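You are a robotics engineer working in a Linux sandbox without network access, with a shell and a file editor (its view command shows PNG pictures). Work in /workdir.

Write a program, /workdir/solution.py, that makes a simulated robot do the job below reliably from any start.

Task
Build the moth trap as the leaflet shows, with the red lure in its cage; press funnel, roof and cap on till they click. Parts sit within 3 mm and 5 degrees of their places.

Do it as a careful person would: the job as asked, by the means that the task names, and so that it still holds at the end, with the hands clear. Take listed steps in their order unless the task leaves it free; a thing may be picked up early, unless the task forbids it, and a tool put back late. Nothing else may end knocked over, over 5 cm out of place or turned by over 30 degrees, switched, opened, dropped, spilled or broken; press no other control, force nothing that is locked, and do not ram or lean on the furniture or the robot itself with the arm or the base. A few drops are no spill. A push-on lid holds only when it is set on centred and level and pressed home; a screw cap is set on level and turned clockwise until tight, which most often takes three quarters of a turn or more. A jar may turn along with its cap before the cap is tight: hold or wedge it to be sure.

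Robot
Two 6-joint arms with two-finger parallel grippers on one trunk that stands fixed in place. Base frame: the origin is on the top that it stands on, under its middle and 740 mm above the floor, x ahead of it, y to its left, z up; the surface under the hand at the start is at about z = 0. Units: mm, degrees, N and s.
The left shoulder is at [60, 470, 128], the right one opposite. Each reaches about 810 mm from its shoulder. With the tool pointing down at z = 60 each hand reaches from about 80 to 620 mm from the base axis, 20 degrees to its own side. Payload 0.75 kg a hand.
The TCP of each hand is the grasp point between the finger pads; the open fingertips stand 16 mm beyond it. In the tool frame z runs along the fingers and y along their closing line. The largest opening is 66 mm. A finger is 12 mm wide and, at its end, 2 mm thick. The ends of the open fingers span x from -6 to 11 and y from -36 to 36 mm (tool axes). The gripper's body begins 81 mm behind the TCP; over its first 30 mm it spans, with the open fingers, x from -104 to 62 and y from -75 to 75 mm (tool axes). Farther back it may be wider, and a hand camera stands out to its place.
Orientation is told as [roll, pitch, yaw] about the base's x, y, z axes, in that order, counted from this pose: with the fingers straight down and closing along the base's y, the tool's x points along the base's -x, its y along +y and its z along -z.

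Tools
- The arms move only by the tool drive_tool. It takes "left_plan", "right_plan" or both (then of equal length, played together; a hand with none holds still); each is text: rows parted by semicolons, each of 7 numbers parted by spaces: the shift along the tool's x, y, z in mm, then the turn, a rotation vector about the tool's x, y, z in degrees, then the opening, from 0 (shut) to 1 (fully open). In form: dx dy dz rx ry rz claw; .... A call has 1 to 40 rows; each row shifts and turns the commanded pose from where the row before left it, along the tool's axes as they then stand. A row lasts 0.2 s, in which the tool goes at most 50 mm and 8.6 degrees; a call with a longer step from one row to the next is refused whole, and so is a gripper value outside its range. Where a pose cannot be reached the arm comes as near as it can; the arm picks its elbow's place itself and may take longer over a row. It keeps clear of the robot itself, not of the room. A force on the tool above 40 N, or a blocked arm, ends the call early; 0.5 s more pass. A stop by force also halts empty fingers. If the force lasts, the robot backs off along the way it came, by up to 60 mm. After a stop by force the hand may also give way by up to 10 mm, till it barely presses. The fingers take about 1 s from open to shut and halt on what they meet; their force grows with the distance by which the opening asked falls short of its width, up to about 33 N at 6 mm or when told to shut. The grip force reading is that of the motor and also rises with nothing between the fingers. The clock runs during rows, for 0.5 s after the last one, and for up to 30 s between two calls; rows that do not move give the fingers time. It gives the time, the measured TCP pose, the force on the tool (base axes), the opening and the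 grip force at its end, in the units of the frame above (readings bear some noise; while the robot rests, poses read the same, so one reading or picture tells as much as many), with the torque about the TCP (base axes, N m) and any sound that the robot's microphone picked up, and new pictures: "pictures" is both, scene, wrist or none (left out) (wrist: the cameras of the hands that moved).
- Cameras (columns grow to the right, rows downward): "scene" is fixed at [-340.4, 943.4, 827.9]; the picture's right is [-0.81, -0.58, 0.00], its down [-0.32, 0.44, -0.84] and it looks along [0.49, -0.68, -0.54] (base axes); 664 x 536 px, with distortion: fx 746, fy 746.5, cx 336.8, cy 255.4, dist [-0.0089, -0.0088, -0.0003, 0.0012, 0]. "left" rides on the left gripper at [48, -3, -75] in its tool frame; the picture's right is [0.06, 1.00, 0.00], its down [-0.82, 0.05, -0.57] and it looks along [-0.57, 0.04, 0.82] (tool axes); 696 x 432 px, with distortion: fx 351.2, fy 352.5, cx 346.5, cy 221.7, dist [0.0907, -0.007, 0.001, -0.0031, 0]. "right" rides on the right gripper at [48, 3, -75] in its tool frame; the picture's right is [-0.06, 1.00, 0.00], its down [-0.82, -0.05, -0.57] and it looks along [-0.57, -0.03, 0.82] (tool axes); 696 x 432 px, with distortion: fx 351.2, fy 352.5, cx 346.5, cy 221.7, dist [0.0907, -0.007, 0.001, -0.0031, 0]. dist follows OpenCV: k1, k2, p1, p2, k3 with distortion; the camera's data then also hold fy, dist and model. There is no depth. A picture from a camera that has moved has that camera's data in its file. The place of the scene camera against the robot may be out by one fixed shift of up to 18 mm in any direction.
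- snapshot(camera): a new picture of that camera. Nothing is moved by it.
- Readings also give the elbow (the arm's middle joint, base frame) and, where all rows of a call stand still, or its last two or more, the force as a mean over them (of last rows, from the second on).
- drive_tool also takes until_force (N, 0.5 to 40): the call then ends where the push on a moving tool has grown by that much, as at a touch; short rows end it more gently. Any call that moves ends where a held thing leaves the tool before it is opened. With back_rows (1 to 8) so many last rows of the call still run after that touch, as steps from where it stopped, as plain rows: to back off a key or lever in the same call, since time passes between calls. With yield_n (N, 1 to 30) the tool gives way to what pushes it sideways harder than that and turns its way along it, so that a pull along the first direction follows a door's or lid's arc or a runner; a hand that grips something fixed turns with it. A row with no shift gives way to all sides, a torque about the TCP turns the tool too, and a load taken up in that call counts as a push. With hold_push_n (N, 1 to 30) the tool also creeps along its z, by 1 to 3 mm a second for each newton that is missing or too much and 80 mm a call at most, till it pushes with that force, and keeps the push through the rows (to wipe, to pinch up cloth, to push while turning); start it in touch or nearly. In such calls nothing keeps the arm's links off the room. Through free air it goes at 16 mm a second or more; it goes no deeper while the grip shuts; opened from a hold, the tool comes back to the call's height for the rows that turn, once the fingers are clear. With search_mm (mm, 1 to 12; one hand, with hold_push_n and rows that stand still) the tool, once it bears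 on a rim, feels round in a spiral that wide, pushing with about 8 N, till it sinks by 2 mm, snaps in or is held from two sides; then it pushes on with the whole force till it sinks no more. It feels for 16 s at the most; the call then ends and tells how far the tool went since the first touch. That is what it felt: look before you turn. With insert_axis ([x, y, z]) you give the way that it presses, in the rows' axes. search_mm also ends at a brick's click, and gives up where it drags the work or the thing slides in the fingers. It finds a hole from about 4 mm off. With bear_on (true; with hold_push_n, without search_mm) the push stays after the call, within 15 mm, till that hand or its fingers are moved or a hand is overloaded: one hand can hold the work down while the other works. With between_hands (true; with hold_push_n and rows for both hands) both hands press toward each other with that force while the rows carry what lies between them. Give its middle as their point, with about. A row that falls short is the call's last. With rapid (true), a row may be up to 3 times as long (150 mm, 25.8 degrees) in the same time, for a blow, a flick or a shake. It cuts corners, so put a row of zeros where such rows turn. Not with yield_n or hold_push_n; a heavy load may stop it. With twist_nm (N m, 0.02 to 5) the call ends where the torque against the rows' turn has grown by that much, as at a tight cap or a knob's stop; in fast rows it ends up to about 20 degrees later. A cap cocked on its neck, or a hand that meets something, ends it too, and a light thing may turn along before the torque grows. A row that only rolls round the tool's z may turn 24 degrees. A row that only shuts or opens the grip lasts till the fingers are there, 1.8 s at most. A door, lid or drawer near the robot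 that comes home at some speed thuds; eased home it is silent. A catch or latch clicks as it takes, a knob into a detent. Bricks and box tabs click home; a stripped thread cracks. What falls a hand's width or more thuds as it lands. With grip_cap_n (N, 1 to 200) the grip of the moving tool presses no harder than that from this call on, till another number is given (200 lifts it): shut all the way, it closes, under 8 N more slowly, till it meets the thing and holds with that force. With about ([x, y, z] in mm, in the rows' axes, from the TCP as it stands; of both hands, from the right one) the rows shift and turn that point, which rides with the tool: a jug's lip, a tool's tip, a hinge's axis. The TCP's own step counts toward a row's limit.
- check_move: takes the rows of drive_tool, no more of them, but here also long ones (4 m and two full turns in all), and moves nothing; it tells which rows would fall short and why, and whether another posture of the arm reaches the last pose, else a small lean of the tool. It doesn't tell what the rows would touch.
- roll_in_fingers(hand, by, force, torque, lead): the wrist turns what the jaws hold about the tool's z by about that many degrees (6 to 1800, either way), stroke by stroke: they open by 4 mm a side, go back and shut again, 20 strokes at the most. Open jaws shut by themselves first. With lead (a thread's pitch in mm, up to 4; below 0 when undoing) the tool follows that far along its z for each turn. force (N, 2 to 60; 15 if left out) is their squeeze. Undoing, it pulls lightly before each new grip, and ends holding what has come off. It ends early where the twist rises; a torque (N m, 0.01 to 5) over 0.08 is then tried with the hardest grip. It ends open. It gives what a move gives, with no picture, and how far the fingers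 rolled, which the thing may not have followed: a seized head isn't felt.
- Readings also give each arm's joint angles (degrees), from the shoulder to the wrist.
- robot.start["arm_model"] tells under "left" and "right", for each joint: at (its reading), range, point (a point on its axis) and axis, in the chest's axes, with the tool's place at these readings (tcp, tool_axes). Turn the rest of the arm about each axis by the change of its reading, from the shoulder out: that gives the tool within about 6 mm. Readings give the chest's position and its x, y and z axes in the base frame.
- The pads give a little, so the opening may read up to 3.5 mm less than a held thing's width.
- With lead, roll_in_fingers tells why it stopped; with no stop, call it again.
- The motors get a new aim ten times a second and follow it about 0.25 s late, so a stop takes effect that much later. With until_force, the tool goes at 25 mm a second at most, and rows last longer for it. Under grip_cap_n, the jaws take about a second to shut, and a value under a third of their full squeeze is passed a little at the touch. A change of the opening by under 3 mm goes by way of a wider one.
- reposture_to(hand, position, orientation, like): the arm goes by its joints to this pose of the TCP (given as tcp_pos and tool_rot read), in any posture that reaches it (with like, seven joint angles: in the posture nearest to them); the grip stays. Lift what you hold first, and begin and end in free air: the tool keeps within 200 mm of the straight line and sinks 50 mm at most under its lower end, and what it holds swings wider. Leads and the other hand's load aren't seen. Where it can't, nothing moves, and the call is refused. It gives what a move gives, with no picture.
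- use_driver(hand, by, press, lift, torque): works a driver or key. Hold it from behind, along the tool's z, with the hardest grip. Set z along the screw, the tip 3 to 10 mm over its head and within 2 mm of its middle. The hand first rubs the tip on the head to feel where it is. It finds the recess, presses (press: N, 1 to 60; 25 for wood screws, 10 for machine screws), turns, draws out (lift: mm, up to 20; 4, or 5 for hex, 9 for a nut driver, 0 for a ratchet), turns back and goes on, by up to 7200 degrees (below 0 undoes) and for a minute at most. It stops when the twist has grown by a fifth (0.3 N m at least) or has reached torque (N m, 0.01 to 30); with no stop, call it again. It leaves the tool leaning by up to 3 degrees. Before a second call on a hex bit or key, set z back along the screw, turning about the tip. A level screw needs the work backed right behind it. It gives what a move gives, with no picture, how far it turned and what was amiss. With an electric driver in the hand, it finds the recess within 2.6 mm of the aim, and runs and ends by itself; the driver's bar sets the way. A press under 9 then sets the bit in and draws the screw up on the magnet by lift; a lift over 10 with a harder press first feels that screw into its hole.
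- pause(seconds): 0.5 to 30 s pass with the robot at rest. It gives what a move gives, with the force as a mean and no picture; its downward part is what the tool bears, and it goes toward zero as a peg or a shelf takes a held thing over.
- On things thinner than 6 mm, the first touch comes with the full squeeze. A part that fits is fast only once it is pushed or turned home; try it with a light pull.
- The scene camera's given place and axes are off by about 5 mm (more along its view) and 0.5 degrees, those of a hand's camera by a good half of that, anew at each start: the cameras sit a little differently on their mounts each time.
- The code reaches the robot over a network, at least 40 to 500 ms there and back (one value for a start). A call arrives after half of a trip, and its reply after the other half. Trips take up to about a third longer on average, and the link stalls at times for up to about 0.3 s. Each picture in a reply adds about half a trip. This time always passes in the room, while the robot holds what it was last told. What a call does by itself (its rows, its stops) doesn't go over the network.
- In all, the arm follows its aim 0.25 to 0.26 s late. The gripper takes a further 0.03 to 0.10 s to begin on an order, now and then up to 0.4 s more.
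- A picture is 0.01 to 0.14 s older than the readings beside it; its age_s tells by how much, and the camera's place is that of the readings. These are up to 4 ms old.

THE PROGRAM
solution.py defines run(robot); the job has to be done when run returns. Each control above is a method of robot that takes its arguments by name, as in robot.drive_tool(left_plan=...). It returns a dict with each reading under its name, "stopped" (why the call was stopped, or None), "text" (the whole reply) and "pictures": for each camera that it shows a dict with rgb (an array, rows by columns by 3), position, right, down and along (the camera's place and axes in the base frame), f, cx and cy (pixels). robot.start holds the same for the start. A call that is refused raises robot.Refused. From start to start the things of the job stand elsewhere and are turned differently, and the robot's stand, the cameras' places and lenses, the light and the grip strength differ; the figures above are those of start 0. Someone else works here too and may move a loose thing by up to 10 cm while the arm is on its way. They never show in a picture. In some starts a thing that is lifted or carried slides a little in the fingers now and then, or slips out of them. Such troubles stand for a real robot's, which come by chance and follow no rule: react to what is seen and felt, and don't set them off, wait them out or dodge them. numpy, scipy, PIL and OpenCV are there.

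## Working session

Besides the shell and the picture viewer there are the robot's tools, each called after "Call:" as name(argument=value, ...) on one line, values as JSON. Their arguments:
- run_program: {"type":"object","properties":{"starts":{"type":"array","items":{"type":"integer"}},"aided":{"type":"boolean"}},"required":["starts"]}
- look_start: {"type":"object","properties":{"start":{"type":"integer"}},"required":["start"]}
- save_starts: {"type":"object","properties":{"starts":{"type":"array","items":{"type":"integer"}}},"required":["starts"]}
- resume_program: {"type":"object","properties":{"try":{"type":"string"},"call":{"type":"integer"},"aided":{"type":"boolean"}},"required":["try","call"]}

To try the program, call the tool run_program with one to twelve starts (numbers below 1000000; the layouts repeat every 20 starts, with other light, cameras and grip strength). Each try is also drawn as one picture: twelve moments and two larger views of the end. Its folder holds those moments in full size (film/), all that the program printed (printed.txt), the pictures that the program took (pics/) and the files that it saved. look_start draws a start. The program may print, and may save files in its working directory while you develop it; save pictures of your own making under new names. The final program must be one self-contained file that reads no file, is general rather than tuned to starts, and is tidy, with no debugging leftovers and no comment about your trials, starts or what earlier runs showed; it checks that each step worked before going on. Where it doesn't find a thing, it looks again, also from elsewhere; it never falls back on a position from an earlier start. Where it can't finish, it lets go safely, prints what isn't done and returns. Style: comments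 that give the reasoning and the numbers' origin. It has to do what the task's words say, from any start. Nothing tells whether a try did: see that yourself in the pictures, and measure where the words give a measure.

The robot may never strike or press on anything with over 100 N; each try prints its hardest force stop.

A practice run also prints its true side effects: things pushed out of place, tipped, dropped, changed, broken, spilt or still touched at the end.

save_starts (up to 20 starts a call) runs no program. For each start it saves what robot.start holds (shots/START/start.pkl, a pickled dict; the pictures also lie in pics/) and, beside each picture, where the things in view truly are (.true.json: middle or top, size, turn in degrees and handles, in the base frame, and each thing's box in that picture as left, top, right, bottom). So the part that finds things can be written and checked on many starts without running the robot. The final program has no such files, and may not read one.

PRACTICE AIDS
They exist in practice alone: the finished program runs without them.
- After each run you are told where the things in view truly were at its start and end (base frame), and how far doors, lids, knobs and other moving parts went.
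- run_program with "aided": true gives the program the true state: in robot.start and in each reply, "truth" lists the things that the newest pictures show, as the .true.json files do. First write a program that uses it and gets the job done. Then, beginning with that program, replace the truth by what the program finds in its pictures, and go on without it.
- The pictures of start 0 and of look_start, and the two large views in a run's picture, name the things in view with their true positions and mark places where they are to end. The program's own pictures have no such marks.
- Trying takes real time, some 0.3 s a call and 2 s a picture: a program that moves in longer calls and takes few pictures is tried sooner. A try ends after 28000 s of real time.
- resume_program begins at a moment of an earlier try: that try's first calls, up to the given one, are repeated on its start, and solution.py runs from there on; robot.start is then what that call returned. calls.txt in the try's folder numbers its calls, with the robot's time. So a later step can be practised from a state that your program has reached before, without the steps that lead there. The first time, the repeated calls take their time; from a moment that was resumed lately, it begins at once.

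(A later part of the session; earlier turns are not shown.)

```bash
cd /workdir; cat dev/src/b_view.py
```

```text
# ----------------------------------------------------------------------------
# One picture
# ----------------------------------------------------------------------------

# Corners of one finger (tool frame; y counts outward from the half gap), for masking it.
FINGER_HULL = np.array([(-1.7, -0.2, 16), (6, -0.2, 16), (7.9, 2.6, 16), (13.8, 13.7, -12),
                        (20, 25, -42), (31, 28, -58), (31, 3, -58), (-11.9, 2.6, -12),
                        (-29, 6, -60), (-29, 28, -60), (20, 28, -68), (20, 3, -68)])
# The three straight edges that outline a fingertip, each running with the finger on one side.
FINGER_LINES = np.array([[(-2.5, 0, 13.8), (-11.86, 2.61, -12)],
                         [(13.78, 13.71, -12), (8.35, 3.5, 13.8)],
                         [(4.5, -0.18, 16), (-0.2, -0.19, 16)]])


class View:
    """A picture with its lens, its pixels sorted by colour and what hides the parts in it."""

    def __init__(self, camera, picture):
        self.camera = camera
        self.given = pose(picture["position"], rot(rotvec(
            np.c_[picture["right"], picture["down"], picture["along"]])))
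        self.focal = np.array([picture["f"], picture.get("fy", picture["f"])])
        self.centre = np.array([picture["cx"], picture["cy"]])
        self.dist = np.array(picture.get("dist", np.zeros(5)), float)
        self.image = cv2.GaussianBlur(picture["rgb"].astype(np.float32), (0, 0), 0.7)
        self.size = np.array(self.image.shape[1::-1])
        self.pose = self.given
        self.colours = None
        self.clutter = np.full(self.image.shape[:2], np.inf, np.float32)    # depth of robot and leaflet
        self.robot = None                                                   # where the robot may show

    def lens(self, points):
        """Pixels of points in the camera's frame; those beside or behind it land far outside."""
        ahead = points[..., 2] > 0.6 * np.hypot(points[..., 0], points[..., 1])
        x, y = np.moveaxis(points[..., :2] / np.where(ahead, points[..., 2], 1e9)[..., None], -1, 0)
        k1, k2, p1, p2, k3 = self.dist
        r2 = x * x + y * y
        gain = 1 + r2 * (k1 + r2 * (k2 + r2 * k3))
        bent = np.stack([x * gain + 2 * p1 * x * y + p2 * (r2 + 2 * x * x),
                         y * gain + 2 * p2 * x * y + p1 * (r2 + 2 * y * y)], -1)
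        return np.where(ahead[..., None], bent * self.focal + self.centre, -9999.0)

    def project(self, points):
        return self.lens(apply(inv(self.pose), points))

    def depth(self, points):
        return (points - self.pose[:3, 3]) @ self.pose[:3, 2]

    def rays(self, pixels):
        """Directions in the base frame, scaled to a depth of one."""
        flat = (np.reshape(pixels, (-1, 1, 2)) - self.centre) / self.focal
        flat = cv2.undistortPoints(flat, np.eye(3), self.dist)[:, 0]
        return np.c_[flat, np.ones(len(flat))] @ self.pose[:3, :3].T

    def on_level(self, pixels, height):
        rays = self.rays(pixels)
        return self.pose[:3, 3] + rays * (height - self.pose[2, 3]) / np.minimum(rays[:, 2:], -1e-3)

    def lookup(self, image, pixels, outside):
        index = np.rint(pixels).astype(int)
        inside = ((index >= 1) & (index < self.size - 1)).all(-1)
        index = np.clip(index, 0, self.size - 1)
        return np.where(inside, image[index[..., 1], index[..., 0]], outside)

    def covered(self, pixels, colour, depth):
        """Where robot or leaflet stand in front of this depth. Black is also lost against the robot."""
        return (self.lookup(self.clutter, pixels, 0) < depth + 25) | (
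            self.lookup(self.robot, pixels, True) & (colour == BLACK))

    def evidence(self, pixels, colour, depth):
        """The pixels' colours; -1 where robot or leaflet may hide or mimic a part of this colour."""
        hidden = self.covered(pixels, colour, np.inf if colour == WHITE else depth)
        return np.where(hidden, -1, self.colour_at(pixels, colour))

    def colour_at(self, pixels, sought):
        """Seen from above, the cage's top shines as grey as white in the shade: that tells nothing."""
        seen = self.lookup(self.colours, pixels, OTHER).astype(int)
        return np.where((seen == WHITE) & (sought == BLACK), OTHER, seen)

    def sort_colours(self, tone):
        """Sorts the pixels by colour and returns the table's tone, which serves as a grey card.

        The scales are logarithms of colour ratios, which shadows leave alone. On the first the
        table scatters by 0.1 and white lies 0.35 below it, but only 0.15 where the table's blue
        shines on it. Where little of the table shows, the camera's last tone stands in.
        """
        red, green, blue = np.moveaxis(np.log(self.image + 4), -1, 0)
        scales = np.stack([blue - red, green - (red + blue) / 2, np.log(self.image.mean(2) + 4)], -1)
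        spots = self.project(grid(np.arange(-40, 640, 8), np.arange(-560, 560, 8), [0]))
        spots = spots[self.lookup(self.clutter, spots, 0) == np.inf].astype(int)
        spots = scales[spots[:, 1], spots[:, 0]]
        spots = spots[(spots[:, 0] > 0.2) & (abs(spots[:, 1]) < 0.15) & (spots[:, 2] > 4.1)]
        if len(spots) > 150:
            tone = np.median(spots, 0)
        bluish, greenish, light = np.moveaxis(scales - tone, -1, 0)
        reddish = red - green + tone[0] / 2 + tone[1] - 0.2
        colours = np.full(bluish.shape, OTHER, np.uint8)
        colours[(bluish > -0.12) & (abs(greenish) < 0.12)] = TABLE
        colours[(bluish < -0.15) & (bluish > -0.7) & (abs(greenish) < 0.1) & (light > -0.5)] = WHITE
        colours[(bluish > -0.75) & (abs(greenish) < 0.2)
                & ((light < -1.05) | (light < -0.5) & (bluish < -0.1))] = BLACK
        colours[(greenish > np.where(light > -0.8, 0.13, 0.2)) & (bluish > -0.6)] = GREEN
        colours[(bluish < -0.9) & (reddish > -0.05)] = YELLOW
        colours[(bluish < -0.75) & (reddish > 0.5)] = RED
        self.colours = colours
        return tone

    def hide_balls(self, balls):
        depth, pixels = self.depth(balls[:, :3]), self.project(balls[:, :3])
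        layer = np.full_like(self.clutter, np.inf)
        for i in np.argsort(-depth):
            if pixels[i, 0] > -9000 and depth[i] > balls[i, 3] + 10:
                # Toward the picture's edge a ball is drawn out; the margin covers that.
                size = balls[i, 3] * norm(balls[i, :3] - self.pose[:3, 3]) / depth[i] ** 2
                cv2.circle(layer, tuple(int(v) for v in pixels[i]),
                           int(self.focal[0] * size) + 3, float(depth[i]), -1)
        self.clutter = np.minimum(self.clutter, layer)

    def hide_fingers(self, mount, gap):
        for sign in (-1, 1):
            corners = apply(inv(mount), (FINGER_HULL + gap / 2 * Y_AXIS) * [1, sign, 1])
            flat = corners[:, :2] / np.maximum(corners[:, 2:], 1)
            outline = cv2.convexHull((flat * self.focal + self.centre).astype(np.int32))
            cv2.fillConvexPoly(self.clutter, outline, 1.0)
            cv2.polylines(self.clutter, [outline], True, 1.0, 11)

    def across(self, pixels, normals, reach):
        """Offsets, in half pixels, along the normals; the pixels there; the colour's slope there."""
        offsets = np.arange(-reach - 1, reach + 1.01, 0.5)
        spots = (pixels[:, None] + offsets[:, None] * normals[:, None]).astype(np.float32)
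        values = cv2.remap(self.image, spots[..., 0], spots[..., 1], cv2.INTER_CUBIC)
        return offsets[1:-1], spots[:, 1:-1], values[:, 2:] - values[:, :-2]


def peaks(strength, offsets, allowed=True):
    """For each row the offset of its best peak, between the samples, and whether it has one."""
    left, mid, right = strength[:, :-2], strength[:, 1:-1], strength[:, 2:]
    fine = offsets[1:-1] + 0.25 * (left - right) / np.minimum(left - 2 * mid + right, -1e-6)
    # Grain makes slopes of 1 to 2 grey levels a pixel. Of two edges the nearer is preferred.
    score = (mid * ((mid >= left) & (mid >= right) & (mid > 3)
                    & np.broadcast_to(allowed, strength.shape)[:, 1:-1])
             * np.exp(-(offsets[1:-1] / offsets[-1]) ** 2))
    best = np.arange(len(score)), score.argmax(1)
    return fine[best], score[best] > 0


def normals_at(to_pixels, points, tangents):
    pixels = to_pixels(points)
    along = to_pixels(points + 0.05 * tangents) - pixels
    along /= np.linalg.norm(along, axis=1)[:, None] + 1e-12
    return pixels, along[:, ::-1] * [1, -1]


def slopes(function, count, step=0.02):
    """The Jacobian of function at zero."""
    base = function(np.zeros(count))
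    return np.stack([(function(step * unit) - base) / step for unit in np.eye(count)], -1)


def fit_mount(view, mount, gap):
    """The camera's place on its hand, from the outline of the open fingers; None if unclear."""
    points = np.vstack([np.linspace(*line, count) for line, count in zip(FINGER_LINES, (14, 14, 5))])
    tangents = np.repeat(FINGER_LINES[:, 1] - FINGER_LINES[:, 0], (14, 14, 5), 0) / 20
    points = np.vstack([(points + gap / 2 * Y_AXIS) * [1, sign, 1] for sign in (1, -1)])
    tangents = np.vstack([tangents * [sign, 1, sign] for sign in (1, -1)])
    step, stiffness = np.zeros(6), np.diag(1 / MOUNT_SPREAD ** 2)
    for reach in (26, 20, 14, 9, 5, 3, 2):
        def to_pixels(points, extra=np.zeros(6)):
            return view.lens(apply(inv(nudged(mount, step + extra)), points))
        pixels, normals = normals_at(to_pixels, points, tangents)
        offsets, _, slope = view.across(pixels, normals, reach)
        miss, found = peaks(-slope.mean(2), offsets)
        jacobian = slopes(lambda extra: (to_pixels(points, extra) * normals).sum(1), 6)
        weighted = jacobian.T * found / (1 + (4 * miss / reach) ** 2) / 0.5 ** 2
        step += np.linalg.solve(weighted @ jacobian + stiffness, weighted @ miss - stiffness @ step)
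    return step if (found & (abs(miss) < 0.5)).mean() > 0.8 else None


def trace(view, pixels, places):
    """What the parts, standing at these places, show at the pixels: depth, name, colour, shade."""
    rays = view.rays(pixels)
    depth, shade = np.full(len(rays), np.inf), np.zeros(len(rays))
    names, colours = np.full(len(rays), "", "U8"), np.full(len(rays), TABLE)
    for name, place in places.items():
        shape, eye = SHAPES[name], apply(inv(place), view.pose[:3, 3])
        local = rays @ place[:3, :3]
        miss = np.linalg.norm(np.cross(shape.middle - eye, local), axis=1) / np.linalg.norm(local, axis=1)
        near = np.flatnonzero(miss < np.hypot(shape.radius, shape.height / 2))
        for solid in shape.solids if len(near) else ():
            t, face = solid.hit(eye, local[near])
            first = t < depth[near]
            index = near[first]
            depth[index], shade[index] = t[first], face[first]
            names[index], colours[index] = name, solid.colour
    return depth, names, colours, shade


def votes(seen, colour):
    """For pixels: 1 with the colour, -1 with another, 0 where it is hidden or unclear."""
    return (seen == colour) - 1.0 * ((seen != colour) & (seen >= 0) & (seen != OTHER))


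def likely_places(view, name, rests, count):
    """Of these poses, shifted over the table, the few that best cover the part's colour and no more."""
    shape, found = SHAPES[name], []
    spacing, around = max(shape.radius / 4, 2.5), ring(1, 0, 12)[:, :2]
    seeds = 2.0 * np.argwhere(view.colours[::2, ::2] == shape.colour)[:, ::-1]
    if not len(seeds):
        return []
    centre = apply(rests[0], shape.core).mean(0)
    spots = view.on_level(seeds, centre[2])
    shows = view.evidence(seeds, shape.colour, view.depth(spots)) >= 0
    spots = spots[shows & (spots[:, 0] > -200) & (spots[:, 0] < 750) & (abs(spots[:, 1]) < 620)]
    spots = spacing * np.unique(np.rint(spots * [1, 1, 0] / spacing), axis=0)
    depth = view.depth(spots + centre[2] * UP)[:, None]
    for rest in rests:
        core = apply(rest, shape.core)
        shifts = spots - core.mean(0) * [1, 1, 0]
        pixels = view.project(core + shifts[:, None])
        middle = pixels.mean(1, keepdims=True)
        band = np.take_along_axis(pixels, (pixels @ around.T).argmax(1)[..., None], 1)
        band = middle + 1.55 * (band - middle) + around
        inner, outer = (votes(view.evidence(at, shape.colour, depth), shape.colour).mean(1)
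                        for at in (pixels, band))
        found += [(inner[i] - outer[i], pose(shifts[i]) @ rest)
                  for i in np.flatnonzero((inner > 0.3) & (outer < -0.2))]
    best = []
    for _, place in sorted(found, key=lambda item: -item[0]):
        if all(norm(place[:3, 3] - other[:3, 3]) > shape.radius or place[:3, 2] @ other[:3, 2] < 0
               for other in best):
            best.append(place)
            if len(best) == count:
                break
    return best


class Match:
    """How well a part at a place agrees with the colours in a picture.

    Inside its outline the pixels should have its colour, and in a band around it they should not.
    """

    def __init__(self, view, name, place, others):
        self.view, self.colour = view, SHAPES[name].colour
        self.depth = view.depth(apply(place, SHAPES[name].middle))
        hull = view.project(apply(place, SHAPES[name].hull))
        hull = hull[hull[:, 0] > -9000]
        self.pixels, self.inside, self.area = np.zeros((0, 2)), np.zeros(0, bool), 1
        if len(hull) < 6:
            return
        band = 0.08 * np.ptp(hull, axis=0).min() + 3
        low = np.maximum(hull.min(0) - band, -0.1 * view.size)
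        high = np.minimum(hull.max(0) + band, 1.1 * view.size)
        if (high - low).min() < 6:
            return
        pixels = grid(*np.linspace(low, high, 30).T)
        own = trace(view, pixels, {name: place})[0]
        depth, _, colours, _ = trace(view, pixels, others)
        self.area = max(np.isfinite(own).sum(), 1)
        useful = np.where(np.isfinite(own), own < depth, colours != self.colour)
        self.pixels, self.inside = pixels[useful], np.isfinite(own)[useful]

    def best_shift(self, reach):
        shift = np.zeros(2)
        while True:
            shifts = shift + reach * grid(*[np.linspace(-1, 1, 9)] * 2)
            own = votes(self.view.evidence(self.pixels + shifts[:, None], self.colour, self.depth), self.colour)
            # Hidden pixels add nothing either way, so a shift is scored by the part's colour that
            # it covers less the other colours that it covers.
            score = own[:, self.inside].sum(1) - 1e-3 * np.linalg.norm(shifts, axis=1)
            shift, reach = shifts[score.argmax()], reach / 3
            if reach < 1.5:
                return shift

    def judge(self):
        """Shares: of the part that shows; of that in its colour; of the band in it; of the band on the table."""
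        seen = self.view.evidence(self.pixels, self.colour, self.depth)
        inner, band = seen[self.inside & (seen >= 0)], seen[~self.inside & (seen >= 0)]
        if len(inner) < 12 or len(band) < 8:
            return 0.0, 0.0, 1.0, 0.0
        return (len(inner) / self.area, (inner == self.colour).sum() / max((inner != OTHER).sum(), 12),
                (band == self.colour).mean(), (band == TABLE).mean())


def slide_to_match(view, name, place, others, spread, reach):
    """Moves the part, in the ways its covariance allows, till it covers its colour best."""
    for _ in range(4):
        match = Match(view, name, place, others)
        if not match.inside.any():
            break
        shift = match.best_shift(reach)
        if norm(shift) < 1.5:
            break
        focus = apply(inv(place), view.pose[:3, 3] + match.depth * view.rays(
            match.pixels[match.inside].mean(0))[0])
        jacobian = slopes(lambda step: view.project(apply(nudged(place, step), focus)), 6)
        gain = spread @ jacobian.T @ np.linalg.inv(jacobian @ spread @ jacobian.T + np.eye(2))
        place, reach = nudged(place, gain @ shift), max(reach / 2, 4)
    return place


def grain_of(view, name, place):
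    """The unit for measuring edges, in pixels: one, or 0.6 mm where the part is so near that the
    pixels are finer than its model."""
    return float(np.clip(0.6 * view.focal[0] / norm(apply(place, SHAPES[name].middle) - view.pose[:3, 3]), 1, 2.5))


def visible_edges(view, name, place, others):
    """The part's edges that should show: points, tangents, colours on either side, change of shade."""
    eye, grain = apply(inv(place), view.pose[:3, 3]), grain_of(view, name, place)
    spacing = 3.5 * grain * norm(eye - SHAPES[name].middle) / view.focal[0]
    sets = [solid.edges(eye, spacing) for solid in SHAPES[name].solids]
    points, tangents = (np.vstack(part) for part in zip(*sets))
    pixels, normals = normals_at(lambda p: view.project(apply(place, p)), points, tangents)
    depth = view.depth(apply(place, points))
    keep = ~np.any([view.covered(pixels + side * normals, SHAPES[name].colour, depth) for side in (-3, 3)], 0)
    if keep.sum() < 10:
        return None
    points, tangents, pixels, normals, depth = (a[keep] for a in (points, tangents, pixels, normals, depth))
    offsets = grain * np.array([-2, -0.3, 0.3, 2])[:, None, None]
    met, names, colours, shade = (a.reshape(4, -1) for a in trace(
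        view, pixels + offsets * normals, {**others, name: place}))
    outline = colours[1] != colours[2]
    if SHAPES[name].colour == WHITE:    # it doesn't stand out from the leaflet
        outline &= (view.lookup(view.clutter, pixels, 0) == np.inf) | (colours[1:3] != TABLE).all(0)
    contrast = np.where(colours[1] != colours[2], 0, shade[2] - shade[1])
    keep = ((met[1:3].max(0) > depth - 1.5) & (met[1:3].min(0) > depth - 12) & (names[1:3] == name).any(0)
            & (colours[0] == colours[1]) & (colours[2] == colours[3])
            & (outline | (abs(contrast) > 0.25) & (shade[0] == shade[1]) & (shade[2] == shade[3])))
    return points[keep], tangents[keep], colours[1:3, keep], contrast[keep]


# For a further step from the fitted pose, rows @ step = values + unit noise. Of the model's edge
# points a share was met; support is the number of those met less the number of those missed.
Fit = namedtuple("Fit", "pose rows values share support")


def fit_edges(view, name, place, others, spread):
    """Fits the part to the edges in the picture, held only loosely by the covariance spread.

    Returns a Fit, or None.
    """
    step = np.zeros(7)      # the pose, and how many pixels too fat the outline shows
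    stiffness = np.zeros((7, 7))
    stiffness[:6, :6], stiffness[6, 6] = np.linalg.inv(spread), 1 / 0.15 ** 2
    own, grain = SHAPES[name].colour, grain_of(view, name, place)
    for turn, reach in enumerate((9, 7, 5, 4, 3, 2.5, 2, 2)):
        fitted = nudged(place, step[:6])
        if turn in (0, 4):
            edges = visible_edges(view, name, fitted, others)
            if edges is None or len(edges[0]) < 10:
                return None
            points, tangents, sides, contrast = edges
        pixels, normals = normals_at(lambda p: view.project(apply(fitted, p)), points, tangents)
        offsets, spots, slope = view.across(pixels, grain * normals, reach)
        before, after = (view.colour_at(spots + side * grain * normals[:, None], own) for side in (-2, 2))
        # An outline must have the part's colour on its own side only; an edge within the part
        # must, while that is upright, grow lighter toward the face that looks up more.
        inward = (sides[1] == own) * 1.0 - (sides[0] == own)
        inner, outer = np.where(inward[:, None] > 0, (after, before), (before, after))
        allowed = np.where(inward[:, None] != 0, ((inner == own) | (inner == OTHER)) & (outer != own),
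                           (inner != TABLE) & (outer != TABLE))
        strength = np.where(inward[:, None] != 0, np.linalg.norm(slope, axis=2) / np.sqrt(3),
                            slope.mean(2) * np.sign(contrast)[:, None] if tilt(place) < 45
                            else abs(slope.mean(2)))
        miss, found = peaks(strength, offsets, allowed)
        miss = miss + inward * step[6]
        jacobian = np.c_[slopes(lambda extra: (view.project(apply(nudged(fitted, extra), points))
                                               * normals).sum(1) / grain, 6), -inward]
        noise = np.where(inward != 0, 0.45, 0.8)
        weighted = jacobian.T * found / (1 + (4 * miss / reach) ** 2) / noise ** 2
        information, pull = weighted @ jacobian, weighted @ miss
        step += np.linalg.solve(information + stiffness, pull - stiffness @ step)
    fat = information[:6, 6] / (information[6, 6] + stiffness[6, 6])
    pull = pull[:6] - fat * (pull[6] - stiffness[6, 6] * step[6])
    weights, axes = np.linalg.eigh(information[:6, :6] - np.outer(fat, information[6, :6]))
    root, axes = np.sqrt(weights[weights > 1e-3]), axes.T[weights > 1e-3]
    met = found & (abs(miss) < 1)
    if met.sum() < 10:
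        return None
    return Fit(fitted, root[:, None] * axes, axes @ pull / root, np.average(met, weights=noise ** -2),
               met.sum() - (~met).sum())


def best_turn(view, name, place):
    """The place with the turn at which the funnel's posts or the roof's dots lie on yellow."""
    if name not in ("funnel", "roof"):
        return place, np.inf
    marks = np.vstack([POSTS + z * UP for z in (range(45, 86, 4) if name == "funnel" else [15])])
    body, scores = SHAPES[name].solids[0], []
    eye = apply(inv(place), view.pose[:3, 3])
    for turn in range(90):
        points = marks @ rot(turn * UP).T
        pixels = view.project(apply(place, points))
        telling = view.lookup(view.clutter, pixels, 0) > view.depth(apply(place, points))
        if name == "funnel":    # posts tell only where they stand out from the body
            telling &= np.isinf(body.hit(eye, points - eye)[0])
        yellow = view.lookup(view.colours, pixels[telling], OTHER) == YELLOW
        scores.append(yellow.sum() - 0.5 * (~yellow).sum() * (name == "funnel"))
    smooth = sum(np.roll(scores, shift) * (4 - abs(shift)) for shift in range(-3, 4)) / 16
    return place @ pose(turn=rot(float(smooth.argmax()) * UP)), smooth.max() / (4 if name == "funnel" else 1)


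def find_leaflet(views, places):
    """The leaflet's frame: where its face covers the most paper and the least else."""
    worths = []
    for view in views:
        worth = np.where(view.colours == TABLE, -1.0, np.where(view.colours == OTHER, -0.7, 1))
        explained = np.isfinite(view.clutter).astype(np.uint8)
        for name, place in places.items():
            outline = view.project(apply(place, SHAPES[name].hull))
            if (outline > -9000).all():
                cv2.fillConvexPoly(explained, cv2.convexHull(outline.astype(np.int32)), 1)
        worths.append(cv2.GaussianBlur(worth * (1 - explained), (0, 0), 4))
    best, score = np.array([425.0, 0, 0]), None     # it stands ahead and faces the robot
    for reach, counts, cells in (([275, 600, 24], (19, 31, 7), 6), ([40, 50, 8], (7, 7, 7), 16),
                                 ([10, 12, 2], (5, 5, 5), 20)):
        across, rise = (grid(range(cells), range(cells)).T + 0.5) / cells
        face = np.outer(2 * across - 1, Y_AXIS) * LEAFLET_HALF_WIDTH + np.outer(rise, LEAFLET_TOP)
        frames = [pose([x, y, 0], rot(turn * UP)) for x, y, turn in
                  best + grid(*[np.linspace(-r, r, count) for r, count in zip(reach, counts)])]
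        spots = np.array([apply(frame, face) for frame in frames])
        normals = np.array(frames)[:, :3, :3] @ np.cross(LEAFLET_TOP, Y_AXIS) * 2 * LEAFLET_HALF_WIDTH
        score = np.zeros(len(frames))
        for view, worth in zip(views, worths):
            facing = np.maximum(((view.pose[:3, 3] - spots) * normals[:, None]).sum(2), 0)
            area = facing / np.maximum(view.depth(spots), 250) ** 3     # of the face, as an angle
            score += (view.lookup(worth, view.project(spots), 0) * area).mean(1)
        frame = frames[score.argmax()]
        best = np.r_[frame[:2, 3], bearing(frame[:3, 0])]
    return frame
```

```bash
cd /workdir; cat dev/src/c_world.py
```

```text
# ----------------------------------------------------------------------------
# What is where. One Kalman filter holds the errors of both arms, those of the
# cameras and the parts' poses, so that every picture also calibrates the arm.
# ----------------------------------------------------------------------------

MOUNT_SPREAD = np.array([2.8, 1.5, 2.8, 0.3, 0.3, 0.3])     # as told of the hand cameras
DRIFT_SPREAD = np.array([0.6, 0.6, 0.6, 0.08, 0.08, 0.08])  # what the arm's model leaves over
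ARM_SPREAD = np.r_[0.8, 0.8, 1.2, 2, 2, 3,      # zero errors of the joints; 2 to 6 degrees in all
                   3, 3, 1.5, 0.4, 0.4,         # shift and tilt of the arm's foot
                   1, 1,                        # lengths of the two long links
                   0.3, 0.3,                    # sag of shoulder and elbow, stretched out level
                   DRIFT_SPREAD, MOUNT_SPREAD]
DRIFT, MOUNT = slice(15, 21), slice(21, 27)
SCENE_SPREAD = np.array([12, 12, 12, 0.5, 0.5, 0.5])
ON_TABLE = np.array([1, 1, 0.002, 0.002, 0.002, 1])         # a standing part can only slide and turn
MEASURED = ("seen", "moved")
SURPRISE = 30.0     # a squared error that is far beyond chance for six degrees of freedom


def spread_of(shift, lean, turn):
    return np.array([shift, shift, shift, lean, lean, turn], float)


def pivoted(spread, lever):
    """The covariance of a pose that shifts by these spreads and turns about a point, lever away."""
    modes = np.diag(spread)
    modes[3:, :3] = np.cross(np.radians(modes[3:, 3:]), lever)
    return modes.T @ modes


def least_error(view, shape, place):
    """Covariance of a fitted pose however many edges there are: model and lens are only so good.

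    Distance and lean toward the camera show only in the size and the ellipses of the outline.
    """
    middle = place[:3, :3] @ shape.middle
    sight = place[:3, 3] + middle - view.pose[:3, 3]
    pixel = norm(sight) / view.focal[0]
    share = (0.15 + 0.3 * pixel) / shape.radius     # the outline's error against its size
    nod = share * np.cross(sight, place[:3, 2]) / norm(sight)
    modes = np.array([[*sight * max(share / 3, 1 / view.focal[0]), 0, 0, 0],
                      [*np.cross(middle, nod), *np.degrees(nod)]])
    return modes.T @ modes + np.diag(spread_of(0.1 + 0.2 * pixel, 8 / shape.radius, 0.15) ** 2)


class World:
    def __init__(self, start):
        self.slots, spreads = {}, []
        for name, spread in [("left", ARM_SPREAD), ("right", ARM_SPREAD), ("scene", SCENE_SPREAD),
                             *[(name, np.ones(6)) for name in SHAPES]]:
            self.slots[name] = len(spreads) + np.arange(len(spread))
            spreads.extend(spread)
        self.state, self.cov = np.zeros(len(spreads)), np.diag(np.square(spreads))
        self.parent, self.origin = {}, {}       # a part rides on a hand, a part or the table (None)
        self.joints, self.read, self.gap = {}, {}, {}
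        self.note(start)
        self.given_mount = {side: inv(self.read[side]) @ View(side, start["pictures"][side]).given
                            for side in SIDES}
        self.mount_known = set()
        self.tone = dict.fromkeys(start["pictures"], np.array([0.42, -0.02, 4.85]))
        self.leaflet = None
        self.lost = set()                       # parts that are no longer where they were last seen
        self.grasps = {side: [] for side in SIDES}      # the tool poses that have been tried

    def note(self, reply):
        """Takes over the readings of a reply."""
        for side in SIDES:
            if side + "_tcp_pos" not in reply:
                continue
            roll, pitch, yaw = reply[side + "_tool_rot"]
            read = pose(reply[side + "_tcp_pos"],
                        rot(yaw * UP) @ rot(pitch * Y_AXIS) @ rot(roll * X_AXIS) @ FINGERS_DOWN)
            # What the model leaves over changes with the posture, over some 200 mm or 50 degrees.
            way = norm(between(self.read.get(side, read), read) * [1, 1, 1, 4, 4, 4])
            keep, slot = np.exp(-(way + 3) / 200), self.slots[side][DRIFT]
            self.state[slot] *= keep
            self.cov[slot] *= keep
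            self.cov[:, slot] *= keep
            self.cov[slot, slot] += (1 - keep ** 2) * DRIFT_SPREAD ** 2
            self.read[side], self.gap[side] = read, reply[side + "_finger_gap"]
            self.joints[side] = np.delete(reply[side + "_joint angles"], 2)     # the third is a dummy

    def true_tool(self, side, read, joints, state):
        error = state[self.slots[side]]
        lever = np.sin(np.radians([joints[1] + 11, joints[1] + joints[2]]))
        bent = joints + error[:6] + np.r_[0, error[13] * lever.mean(), error[14] * lever[1], 0, 0, 0]
        foot = pose(SHOULDER[side])
        foot = nudged(foot, np.r_[error[6:11], 0]) @ inv(foot)
        # The joints read to 0.1 degrees only, so they give just the correction to the finer pose.
        tool = foot @ forward(side, bent, error[11:13])[2] @ inv(forward(side, joints)[2]) @ read
        return nudged(tool, error[DRIFT])

    def reading_for(self, side, tool):
        """What the arm must read for its tool to be truly there."""
        read = tool
        for _ in range(3):
            joints = inverse(side, read)
            joints = self.joints[side] if joints is None else joints
            read = read @ inv(self.true_tool(side, read, joints, self.state)) @ tool
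        return read

    def place(self, name, state=None):
        """The true pose of a hand or a part."""
        state = self.state if state is None else state
        if name is None:
            return np.eye(4)
        if name in SIDES:
            return self.true_tool(name, self.read[name], self.joints[name], state)
        return self.place(self.parent[name], state) @ self.relative(name, state)

    def relative(self, name, state=None):
        """The pose of a part on what carries it."""
        return nudged(self.origin[name], (self.state if state is None else state)[self.slots[name]])

    def mount(self, side, state):
        return nudged(self.given_mount[side], state[self.slots[side][MOUNT]])

    def camera(self, view, state):
        if view.camera == "scene":
            return nudged(view.given, state[self.slots["scene"]])
        return self.place(view.camera, state) @ self.mount(view.camera, state)

    def chain(self, name):
        """The part and all that carries it."""
        return [name] + (self.chain(self.parent[name]) if self.parent.get(name) else [])

    def stack(self, name):
        """All the parts that ride on this hand or part, and the part itself."""
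        return [other for other in self.parent if name in self.chain(other)]

    def places(self, without=None):
        return {name: self.place(name) for name in self.parent if name != without}

    def jacobian(self, function, names):
        """Of a function of the state that depends on these hands, cameras and parts only."""
        index = np.unique(np.concatenate([self.slots[name] for name in names]))
        result = slopes(lambda step: function(self.state + np.bincount(index, step, len(self.state))),
                        len(index))
        full = np.zeros((len(result), len(self.state)))
        full[:, index] = result
        return full

    def put(self, name, parent, relative, spread):
        """Forgets what was known of a part and starts afresh."""
        slot = self.slots[name]
        self.parent[name], self.origin[name] = parent, relative
        self.state[slot] = self.cov[slot] = self.cov[:, slot] = 0
        self.loosen(name, spread)

    def loosen(self, name, spread):
        """Allows for a part having shifted; in a hand it turns about the pads."""
        slot, parent = self.slots[name], self.parent[name]
        lever = self.relative(name)[:3, 3] - TIP / 2 if parent in SIDES else np.zeros(3)
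        self.cov[np.ix_(slot, slot)] += pivoted(spread * (1 if parent else ON_TABLE), lever)

    def forget(self, name):
        for other in self.stack(name):
            del self.parent[other]
        self.lost.discard(name)

    def doubt(self, name, base):
        """The standard error, across the level, of where one hand or part is against another."""
        jacobian = self.jacobian(lambda state: (self.place(name, state) - self.place(base, state))[:2, 3],
                                 self.chain(name) + self.chain(base))
        return np.sqrt(np.linalg.eigvalsh(jacobian @ self.cov @ jacobian.T)[-1])

    def correct(self, jacobian, innovation, noise):
        gain = self.cov @ jacobian.T @ np.linalg.inv(jacobian @ self.cov @ jacobian.T + noise)
        self.state = self.state + gain @ innovation
        self.cov = self.cov - gain @ jacobian @ self.cov
        self.cov = (self.cov + self.cov.T) / 2

    def open_view(self, camera, picture):
        view = View(camera, picture)
        if camera in SIDES and camera not in self.mount_known and self.gap[camera] > 60:
            step = fit_mount(view, self.given_mount[camera], self.gap[camera])
            if step is not None:
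                slot = self.slots[camera][MOUNT]
                self.correct(np.eye(len(self.state))[slot], step - self.state[slot],
                             np.diag(spread_of(0.4, 0.2, 0.2) ** 2))
                self.mount_known.add(camera)
        view.pose = self.camera(view, self.state)
        balls = [link for side in SIDES if side != camera
                 for link in arm_balls(side, self.joints[side], self.place(side), self.gap[side])]
        view.hide_balls(np.vstack([MAST, *ARM_FEET.values(), *balls]))
        if camera in SIDES:
            view.hide_fingers(self.mount(camera, self.state), self.gap[camera])
        view.robot = np.isfinite(view.clutter)
        if self.leaflet is not None:
            view.hide_balls(moved(self.leaflet, LEAFLET_BALLS))
        self.tone[camera] = view.sort_colours(self.tone[camera])
        return view

    def see(self, camera, picture):
        """Takes in a picture. Its verdicts tell which parts were seen, had moved or were gone."""
        view = self.open_view(camera, picture)
        view.verdicts = {}
        for name in SHAPES:     # the large ones first: they tell most about the camera's pose
            if name in self.parent:
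                view.verdicts[name] = self.track(view, name)
        for name in SHAPES:
            root, verdict = self.chain(name)[-1], view.verdicts.get(name)
            if root in SIDES or self.shows(view.verdicts, root):
                self.lost.discard(root)
                continue
            if verdict == "gone":
                self.lost.add(root)
            # A large part may have been moved far and still cover much of its old place.
            wanted = name not in self.parent or root in self.lost or name not in SMALL and verdict != "hidden"
            if wanted and self.search(view, name):
                view.verdicts[name] = "moved"
                self.lost.discard(root)
        return view

    def shows(self, verdicts, root):
        """Whether this part, or one that rides on it, was measured."""
        return any(verdicts.get(name) in MEASURED for name in self.stack(root))

    def track(self, view, name):
        """Measures a part near where it is thought to be.

        It is "seen" there or has "moved"; where its edges can't be measured, its colour tells
        whether it is "there" or "gone". None means that the picture doesn't tell, though the place
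        is not "hidden".
        """
        shape, expected, others = SHAPES[name], self.place(name), self.places(name)
        shown, agrees, spills, _ = Match(view, name, expected, others).judge()
        if shown < 0.1:
            return "hidden"
        by_colour = ("gone" if shown > 0.4 and agrees < 0.55 else
                     "there" if shown > 0.3 and agrees > 0.85 and spills < 0.15 else None)
        names = [view.camera] + self.chain(name)

        def apparent(state):    # a wrong camera pose looks like a displaced part
            return view.pose @ inv(self.camera(view, state)) @ self.place(name, state)

        jacobian = self.jacobian(lambda state: between(expected, apparent(state)), names)

        def weigh(fit):
            """The fit as a measurement, and its squared distance from what was expected, in standard errors."""
            rows, innovation = fit.rows @ jacobian, fit.values - fit.rows @ between(fit.pose, expected)
            noise = np.eye(len(rows)) + fit.rows @ least_error(view, shape, fit.pose) @ fit.rows.T
            return (rows, innovation, noise), innovation @ np.linalg.solve(rows @ self.cov @ rows.T + noise, innovation)

        tight = 4 * jacobian @ self.cov @ jacobian.T + 0.3 ** 2 * np.eye(6)
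        # The fit must be free to show a part that was pushed or has slid in the fingers.
        spread = tight + np.diag((spread_of(4, 3, 3) if self.parent[name] else spread_of(15, 1, 3) * ON_TABLE) ** 2)
        scale = view.focal[0] / norm(apply(expected, shape.middle) - view.pose[:3, 3])
        reach = np.clip(scale * np.sqrt(np.linalg.eigvalsh(spread[:3, :3])[-1]), 5, 60)
        start = slide_to_match(view, name, expected, others, spread, reach)
        shown, agrees, spills, _ = Match(view, name, start, others).judge()
        if agrees < 0.6 or spills > 0.4:
            return by_colour
        fit, verdict = fit_edges(view, name, start, others, spread), "seen"
        if fit is None or fit.share < 0.5:
            return by_colour
        view.notes = getattr(view, 'notes', []) + [(name, round(shown, 2), round(agrees, 2), round(spills, 2), round(fit[3], 2), round(weigh(fit)[1], 1))]  # DEV
        if weigh(fit)[1] > SURPRISE:
            # So free a fit may also lock onto shading; one from the expected place comes first.
            near = fit_edges(view, name, expected, others, tight)
            held = self.chain(name)[-1] in SIDES
            view.notes += [(name, 0, 0, 0, round(near[3], 2), round(weigh(near)[1], 1))] if near else []  # DEV
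            if near is not None and near.share > max(fit.share - 0.2, 0.5) and weigh(near)[1] < SURPRISE:
                fit = near
            elif shown > 0.3 and fit.share > 0.65 if held else shown > 0.5 and fit.share > 0.8:
                verdict = "moved"
                for size in (1, 2, 4, 8, 15):   # no more is forgotten than it takes to explain the picture
                    if weigh(fit)[1] > SURPRISE / 3:
                        self.loosen(name if held else self.chain(name)[-1], spread_of(size, size, size))
            else:
                return None
        self.correct(*weigh(fit)[0])
        view.pose = self.camera(view, self.state)
        return verdict

    def search(self, view, name):
        """Looks for a part anywhere on the table. One that was lost may also have toppled."""
        shape, root = SHAPES[name], self.chain(name)[-1]
        on_root = inv(self.place(root)) @ self.place(name) if root != name else ORIGIN
        others = {other: place for other, place in self.places().items()
                  if self.chain(other)[-1] not in {root, *self.lost}}
        places = likely_places(view, name, [raised(ORIGIN, on_root[2, 3])], 3)
        if name in self.lost and name in SMALL:
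            places += likely_places(view, name, [shape.grounded(rot(turn * UP) @ rot(
                shape.rest_tilts[1] * Y_AXIS)) for turn in range(0, 360, 20)], 4)
            if name != "lure":      # its two ends are alike
                places += likely_places(view, name, [shape.grounded(rot(180 * Y_AXIS))], 2)
        if name in self.parent and root not in self.lost:   # others move things by 10 cm at most
            places = [place for place in places if norm((place - self.place(name))[:2, 3]) < 130]
        best, best_support = None, 0
        spread = np.diag((spread_of(30, 1, 8) * ON_TABLE) ** 2)
        for place in places:
            reach = 0.4 * shape.radius * view.focal[0] / view.depth(place[:3, 3])
            place, marks = best_turn(view, name, slide_to_match(view, name, place, others, spread, reach))
            fit = fit_edges(view, name, place, others, spread + np.eye(6))
            if fit is None or fit.share < 0.6 or marks < 1.2:
                continue
            shown, agrees, spills, table = Match(view, name, fit.pose, others).judge()
            if shown > 0.4 and agrees > 0.8 and spills < 0.25 and table > 0.55 and fit.support > best_support:
                best, best_support = shape.settled(fit.pose) if root == name else place, fit.support
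        if best is None:
            return False
        before = dict(self.parent), dict(self.origin), self.state.copy(), self.cov.copy()
        self.put(root, None, best @ inv(on_root), spread_of(25, 1, 8))
        if self.track(view, name) in MEASURED:
            return True
        self.parent, self.origin, self.state, self.cov = before
        return False
```

```bash
cd /workdir; cat dev/src/d_arm.py; cat dev/xdev.py; cat dev/mk.sh dev/build.sh; cat dev/sum.py
```

```text
# ----------------------------------------------------------------------------
# Moving an arm
# ----------------------------------------------------------------------------

# Measured by turning the joints to and fro, and by pressing on the table: how many degrees friction
# keeps each joint behind its aim; how far it sags; and its stiffness in N m for a degree.
PLAY = np.array([0.12, 0.62, 0.5, 0.15, 0.2, 0.15])
SAG = np.array([0, 0.05, 0.3, 0, 0, 0])
STIFFNESS = np.array([5, 5.5, 5, 2, 2, 2])
SHOULDER_JOINT, WRIST_JOINTS = 1, slice(3, 6)
TOUCH = 7.0     # N; friction alone makes the upward force read up to 5
POISE = 5.0     # the height from which a part is aimed at its opening


class Trouble(Exception):
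    """A step that did not work."""


class Missing(Trouble):
    """A part that a full search did not bring up."""


def other_side(side):
    return SIDES[1 - SIDES.index(side)]


def radial(side, point):
    return bearing(point - SHOULDER[side])


class Room:
    """What an arm must keep clear of: table, leaflet, mast, the other arm and the parts."""

    def __init__(self, world, side, places=None, alone=False):
        self.side, self.leaflet = side, world.leaflet
        self.places = places if places is not None else {
            name: place for name, place in world.places().items() if world.chain(name)[-1] != side}
        other = other_side(side)
        # By check_move, an arm gives its own foot a berth that is some 30 mm wider.
        self.balls = np.vstack([MAST, *ARM_FEET.values(), [*SHOULDER[side], 98]])
        self.other = np.zeros((0, 4)) if alone else np.vstack(arm_balls(
            other, world.joints[other], world.place(other), world.gap[other]))

    def distance(self, balls, floor=0.0):
        """The least distance of the balls from anything, with the table counted at the height floor."""
        points = balls[:, :3]
        away = (cdist(points, self.balls[:, :3]) - self.balls[:, 3]).min(1)
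        away = np.minimum(away, points[:, 2] - floor)
        if self.leaflet is not None:
            away = np.minimum(away, leaflet_distance(apply(inv(self.leaflet), points)) - LEAFLET_DOUBT)
        return min([(away - balls[:, 3]).min()] + [SHAPES[name].distance(moved(inv(place), balls))
                                                   for name, place in self.places.items()])

    def in_sight(self, eye, target, spare):
        """Whether nothing stands between the two, up to spare mm from the target."""
        balls = rod(eye, target + spare * (eye - target) / norm(eye - target), 5)
        return self.distance(balls) > 0 and (cdist(balls[:, :3], self.other[:, :3]) > self.other[:, 3]).all()

    def clearance(self, tool, gap, load=None, floor=0.0):
        """The least distance of arm, hand and load (balls, tool frame) from anything."""
        joints = inverse(self.side, tool)
        if not within_range(joints, 2):
            return -np.inf
        links = [moved(tool, load)] if load is not None else []
        links += arm_balls(self.side, joints, tool, gap)
        balls = np.vstack(links)
        between_arms = cdist(balls[:, :3], self.other[:, :3]) - self.other[:, 3] - balls[:, 3:]
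        # The upper arm starts in its own foot, so it is checked against the other arm only.
        return min(self.distance(np.vstack(links[:-1]), floor), between_arms.min(initial=np.inf))


def within_range(joints, spare):
    """With so many degrees to spare for the joints' errors: 4 to work there, 2 to pass through.

    Elbow and wrist must keep well off their straight postures, at 11 and 0 degrees.
    """
    return joints is not None and bool((abs(joints - JOINT_RANGE.mean(0)) < np.ptp(JOINT_RANGE, axis=0) / 2 - spare).all()
                                       and joints[2] > 17 + 4 * spare and joints[4] > 3 * spare)


def line(start, end, stride=20.0):
    """Poses along the straight way, without the start."""
    step = between(start, end)
    count = int(max(norm(step[:3]), 4 * norm(step[3:])) / stride) + 1
    return [nudged(start, step * (i + 1) / count) for i in range(count)]


def swing(side, start, end):
    """Poses along the way on which all joints turn evenly, without the start."""
    first, last = inverse(side, start), inverse(side, end)
    count = int(max(abs(last - first) * [2.5, 2.5, 1.5, 1, 1, 1]) / 6) + 1
    return [forward(side, joints)[2] for joints in np.linspace(first, last, count + 1)[1:]]


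def climb(side, tool, clearance):
    """Poses from this one up to 440 mm. Where straight up is tight or out of reach, a stride also
    goes in, out or aside, or leans the hand outward, which draws the wrist in."""
    path = [tool]
    while path[-1][2, 3] < 440:
        out = outward(radial(side, path[-1][:3, 3]))
        across, best, best_worth = np.cross(UP, out), None, -np.inf
        for penalty, (ahead, aside, lean) in enumerate(((0, 0, 0), (0, 0, 5), (-15, 0, 0), (-15, 0, 5), (0, 15, 0),
                                                       (0, -15, 0), (15, 0, 0), (-35, 0, 0))):
            if best_worth >= 28 - penalty:
                break
            tool = nudged(path[-1], np.r_[20 * UP + ahead * out + aside * across, -lean * across])
            worth = min(clearance(tool), 28) - penalty
            if worth > best_worth:
                best, best_worth = tool, worth
        if best is None:
            break
        path.append(best)
    return path


class Arm:
    def __init__(self, robot, world, side):
        self.robot, self.world, self.side = robot, world, side
        self.claw, self.reply, self.heard, self.view = 1.0, {}, "", None
        self.handle = None          # the part by which it holds its load
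        self.watches = None         # the part in the other hand that it has come to look at
        self.aim, self.sag = world.read[side], SAG.copy()   # the aim is the commanded pose

    @property
    def tool(self):
        return self.world.place(self.side)

    @property
    def gap(self):
        return self.world.gap[self.side]

    @property
    def held(self):
        return next((name for name, parent in self.world.parent.items() if parent == self.side), None)

    @property
    def slipped(self):
        """The thinnest hold, the pot's rim, keeps the fingers 4 mm apart."""
        return self.held is not None and self.gap < 1.5

    def load(self):
        """What the hand carries, as points in the tool frame."""
        points = [apply(inv(self.tool) @ self.world.place(name), SHAPES[name].hull)
                  for name in self.world.stack(self.side)]
        return np.pad(np.vstack(points), [(0, 0), (0, 1)]) if points else None

    @property
    def angles(self):
        """Worked back from the tool's pose, which reads finer than the joints."""
        return inverse(self.side, self.world.read[self.side])

    @property
    def push(self):
        """How hard the tool is pushed up."""
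        return self.reply[self.side + "_ft_force"][2]

    def play(self, aims):
        """Commands these poses, one a row, with the grip as it is set."""
        for first in range(0, len(aims), 40):
            batch = [self.aim, *aims[first:first + 40]]
            steps = [inv(before) @ after for before, after in zip(batch, batch[1:])]
            plan = "; ".join(" ".join(f"{v:.3f}" for v in [*step[:3, 3], *rotvec(step[:3, :3]), self.claw])
                             for step in steps)
            self.reply = self.robot.drive_tool(**{self.side + "_plan": plan})
            self.world.note(self.reply)
            self.heard += self.reply.get("heard") or ""
            halted = self.reply["stopped"] or "out of reach" in self.reply["text"] and "out of reach"
            self.aim = self.world.read[self.side] if halted else batch[-1]
            if self.slipped:
                raise Trouble(f"the {self.held} slipped out of the fingers")
            if halted:
                raise Trouble(f"the {self.side} arm was stopped ({halted})")

    def set_claw(self, opening):
        self.claw = opening / OPENING
        self.play([self.aim] * 3)

    def turn_joints(self, targets, lead=None):
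        """Takes the joints through these angles, each with its aim ahead by its play.

        A joint that is not to turn is held by its friction: it is aimed where it stands if its play
        is wide, else it keeps its aim. A further lead, for a push, sets all aims anew.
        Returns by how much the turned joints missed.
        """
        at, turned, aims = self.angles, np.zeros(6, bool), [self.aim]
        aim = np.where((PLAY > 0.3) | (lead is not None), at - self.sag, inverse(self.side, self.aim))
        for angles in targets:
            turns = abs(angles - at) > 0.05
            aim = np.where(turns, angles - self.sag + np.sign(angles - at) * PLAY, aim)
            at, turned = np.where(turns, angles, at), turned | turns
            aims += line(aims[-1], forward(self.side, aim if lead is None else aim + lead)[2], 33)
        self.play(aims[1:] + aims[-1:])
        return turned * (self.angles - at)

    def turn_freely(self, targets):
        """The same in free air, where a miss teaches the sag. Up to 0.3 degrees of it is chance."""
        miss = self.turn_joints(targets)
        if self.push < TOUCH:
            self.sag += np.sign(miss) * np.maximum(np.minimum(abs(miss) / 2, 0.2), abs(miss) - 0.5)

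    def way(self, path, stride):
        """Joint angles through these true poses, at most stride mm apart."""
        angles = [inverse(self.side, self.world.reading_for(self.side, tool))
                  for start, end in zip([self.tool, *path], path) for tool in line(start, end, stride)]
        if any(row is None for row in angles):
            raise Trouble(f"the {self.side} arm can't reach that far")
        return angles

    def move(self, *path):
        self.watches = None
        self.turn_freely(self.way(path, 22 if self.held else 30))

    def rise(self, height):
        """Straight up, as far as it reaches. No height just takes the push off, so that no joint creeps."""
        while height > 0 and not within_range(inverse(self.side, raised(self.tool, height)), 3):
            height -= 5
        self.turn_joints(self.way([raised(self.tool, max(height, 0))], 12), lead=0)

    def settle(self, goal, tolerance):
        """Straight to a pose near by, and again while it is off. Tells whether it got near."""
        for _ in range(4):
            self.turn_freely(self.way([goal], 8))
            off = between(self.tool, goal)
            if max(norm(off[:2]), abs(off[2]) / 1.5, norm(off[3:])) < tolerance or self.push > TOUCH + 2:
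                break
        print("   settle", _, off, self.push)  # DEV
        return norm(off[:3]) < tolerance + 3

    def levers(self, points):
        """How these points of the tool move for a degree of each joint: point, direction, joint."""
        angles = self.angles
        return slopes(lambda step: apply(forward(self.side, angles + step)[2], points), 6)

    def take_aim(self, goal, points, tolerance):
        """From just above a pose, trims the wrist till a dip will bring the tool's points onto it.

        Each joint sticks and then slips by some 0.3 degrees. That is 2.5 mm for the long links but
        only 1 mm for the wrist, so a few tries with the wrist alone land within half of that.
        """
        for attempt in range(14):
            error, levers = apply(goal, points) - apply(self.tool, points), self.levers(points)
            # The dip's arc will take up the height and so shift the points a little.
            arc = levers[:, :2, SHOULDER_JOINT] / levers[:, 2:, SHOULDER_JOINT].mean()
            miss = error[:, :2] - arc * error[:, 2].mean()
            if np.linalg.norm(miss, axis=1).max() < tolerance * (1 + attempt / 12):
                break
            if error[:, 2].max() > -1.5 or abs(miss).max() > 4:
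                self.settle(raised(goal, POISE), 2)
                continue
            effect = (levers[:, :2] - arc[..., None] * levers[:, 2].mean(0))[..., WRIST_JOINTS].reshape(-1, 3)
            angles = self.angles
            angles[WRIST_JOINTS] += np.linalg.solve(effect.T @ effect + 0.3 * np.eye(3), effect.T @ miss.ravel())
            self.turn_freely([angles])
        print("   aim", attempt, np.linalg.norm(miss, axis=1).max().round(2), error[:, 2].mean().round(1))  # DEV

    def dip(self, height):
        """Down to that height by the shoulder alone, whose jerks are nearly upright and so do no harm."""
        angles, lever = self.angles, self.levers(np.zeros((1, 3)))[0, 2, SHOULDER_JOINT]
        step = np.eye(6)[SHOULDER_JOINT] * min(height - self.tool[2, 3], 0) / lever
        self.turn_joints([angles + step / 2, angles + step])

    def press(self, goal, point, force):
        """Toward the goal, bearing straight down with this much more force at a point of the tool."""
        torques = -force * self.levers(point[None])[0, 2] * np.degrees(1e-3)
        self.turn_joints(self.way([goal], 4), lead=torques / STIFFNESS)

    def ways(self, goal, clearance):
        """Paths to try, the short ones first: up, across and down, and then also drawn in on top."""
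        if inverse(self.side, goal) is None or inverse(self.side, self.tool) is None:
            return
        yield swing(self.side, self.tool, goal)
        climbs = [climb(self.side, end, clearance) for end in (self.tool, goal)]
        for pull, height in grid([0, 100, 200], [120, 200, 280, 360, 440]):
            up, down = ([tool for i, tool in enumerate(poses) if not i or tool[2, 3] < height + 10]
                        for poses in climbs)
            first, last = (pose(-pull * outward(radial(self.side, poses[-1][:3, 3]))) @ poses[-1]
                           for poses in (up, down))
            if clearance(first) > -np.inf and clearance(last) > -np.inf:
                yield (up[1:] + line(up[-1], first) + swing(self.side, first, last) + line(last, down[-1])
                       + down[-2::-1])

    def route(self, goal):
        """A clear way to the goal, or None."""
        room, load = Room(self.world, self.side), self.load()

        def clearance(tool):
            return room.clearance(tool, max(self.gap, self.claw * OPENING), load)

        ends = [(end[:3, 3], clearance(end)) for end in (self.tool, goal)]
        best, best_score = None, -10
        for path in self.ways(goal, clearance):
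            score = np.inf
            for tool in path:
                # 25 mm covers the arm's lag and cut corners; near the ends less has to do.
                wanted = min(25, *[0.8 * max(free, 0) + 0.1 * norm(tool[:3, 3] - at) for at, free in ends
                                   if free > -np.inf])
                score = min(score, clearance(tool) - wanted)
                if score <= best_score:
                    break
            else:
                best, best_score = path, score
                if score >= 0:
                    break
        return best

    def travel(self, goal):
        path = self.route(goal)
        if path is None:
            raise Trouble(f"the {self.side} arm finds no clear way")
        self.move(*path)

    def look(self):
        """Takes a picture and returns the verdicts on it."""
        self.view = self.world.see(self.side, self.robot.snapshot(camera=self.side)["pictures"][self.side])
        return self.view.verdicts

    def looking_at(self, target, distance, heading, slope):
        """The tool pose whose camera sees the target below the fingertips, so far away and down."""
        # The camera's picture is free of the fingers from 3 to 27 degrees off the tool's axis.
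        tool = tool_pose([0, 0, 0], heading, 90 - slope - 19)
        sight = rot(heading * UP) @ rot(slope * Y_AXIS) @ X_AXIS
        eye = (tool @ self.world.given_mount[self.side])[:3, 3]
        return pose(target - distance * sight - eye, tool[:3, :3])

    def viewpoints(self, target, spare, distances, slopes_down, turns):
        """Free poses with a clear view of the target: for each turn off the arm's line, the best."""
        room = Room(self.world, self.side)
        for turn in turns:
            for slope, distance in grid(slopes_down, distances):
                tool = self.looking_at(target, distance, radial(self.side, target) + turn, slope)
                eye = (tool @ self.world.given_mount[self.side])[:3, 3]
                if (within_range(inverse(self.side, tool), 4) and room.clearance(tool, OPENING) > 22
                        and room.in_sight(eye, target, spare)):
                    yield tool
                    break

    def look_from(self, tool):
        """The verdicts on a picture from there; none if there is no way."""
        path = self.route(tool)
        if path is None:
            return {}
        self.move(*path)
        return self.look()


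import sys; sys.path.insert(0,'/workdir/dev')
from rec import Rec
_run=run
def run(robot):
    import traceback
    robot=Rec(robot,globals())
    try: _run(robot)
    except Exception as e:
        print('  '+traceback.format_exc().replace('\n','\n  '));robot.short.insert(0,'CRASH '+repr(e)[:100])
    finally: robot.finish()
#!/bin/sh
# builds solution.py from the sources plus an experiment tail
cd /workdir; sh dev/build.sh; cat dev/sol.py $1 > solution.py
#!/bin/sh
cd /workdir; cat dev/src/*.py > dev/sol.py
import sys,glob,re
for d in sorted(glob.glob(f'runs/{sys.argv[1]}*')):
    L=open(d+'/log.txt').read().split('\n')
    ev=[l.strip()[:90] for l in L if l and not l.startswith(('  ','STEP')) or l.startswith('   rearr') or l.startswith('   again')]
    ev=[re.sub(r'stopped in row \d+ ','',e) for e in ev if not e.startswith('! c') or 'held thing' not in e]
    print(d[5:],[l for l in L if l.startswith('  end')][0][6:] if any(l.startswith('  end') for l in L) else 'NOEND',' | '.join(ev[:12]))
```

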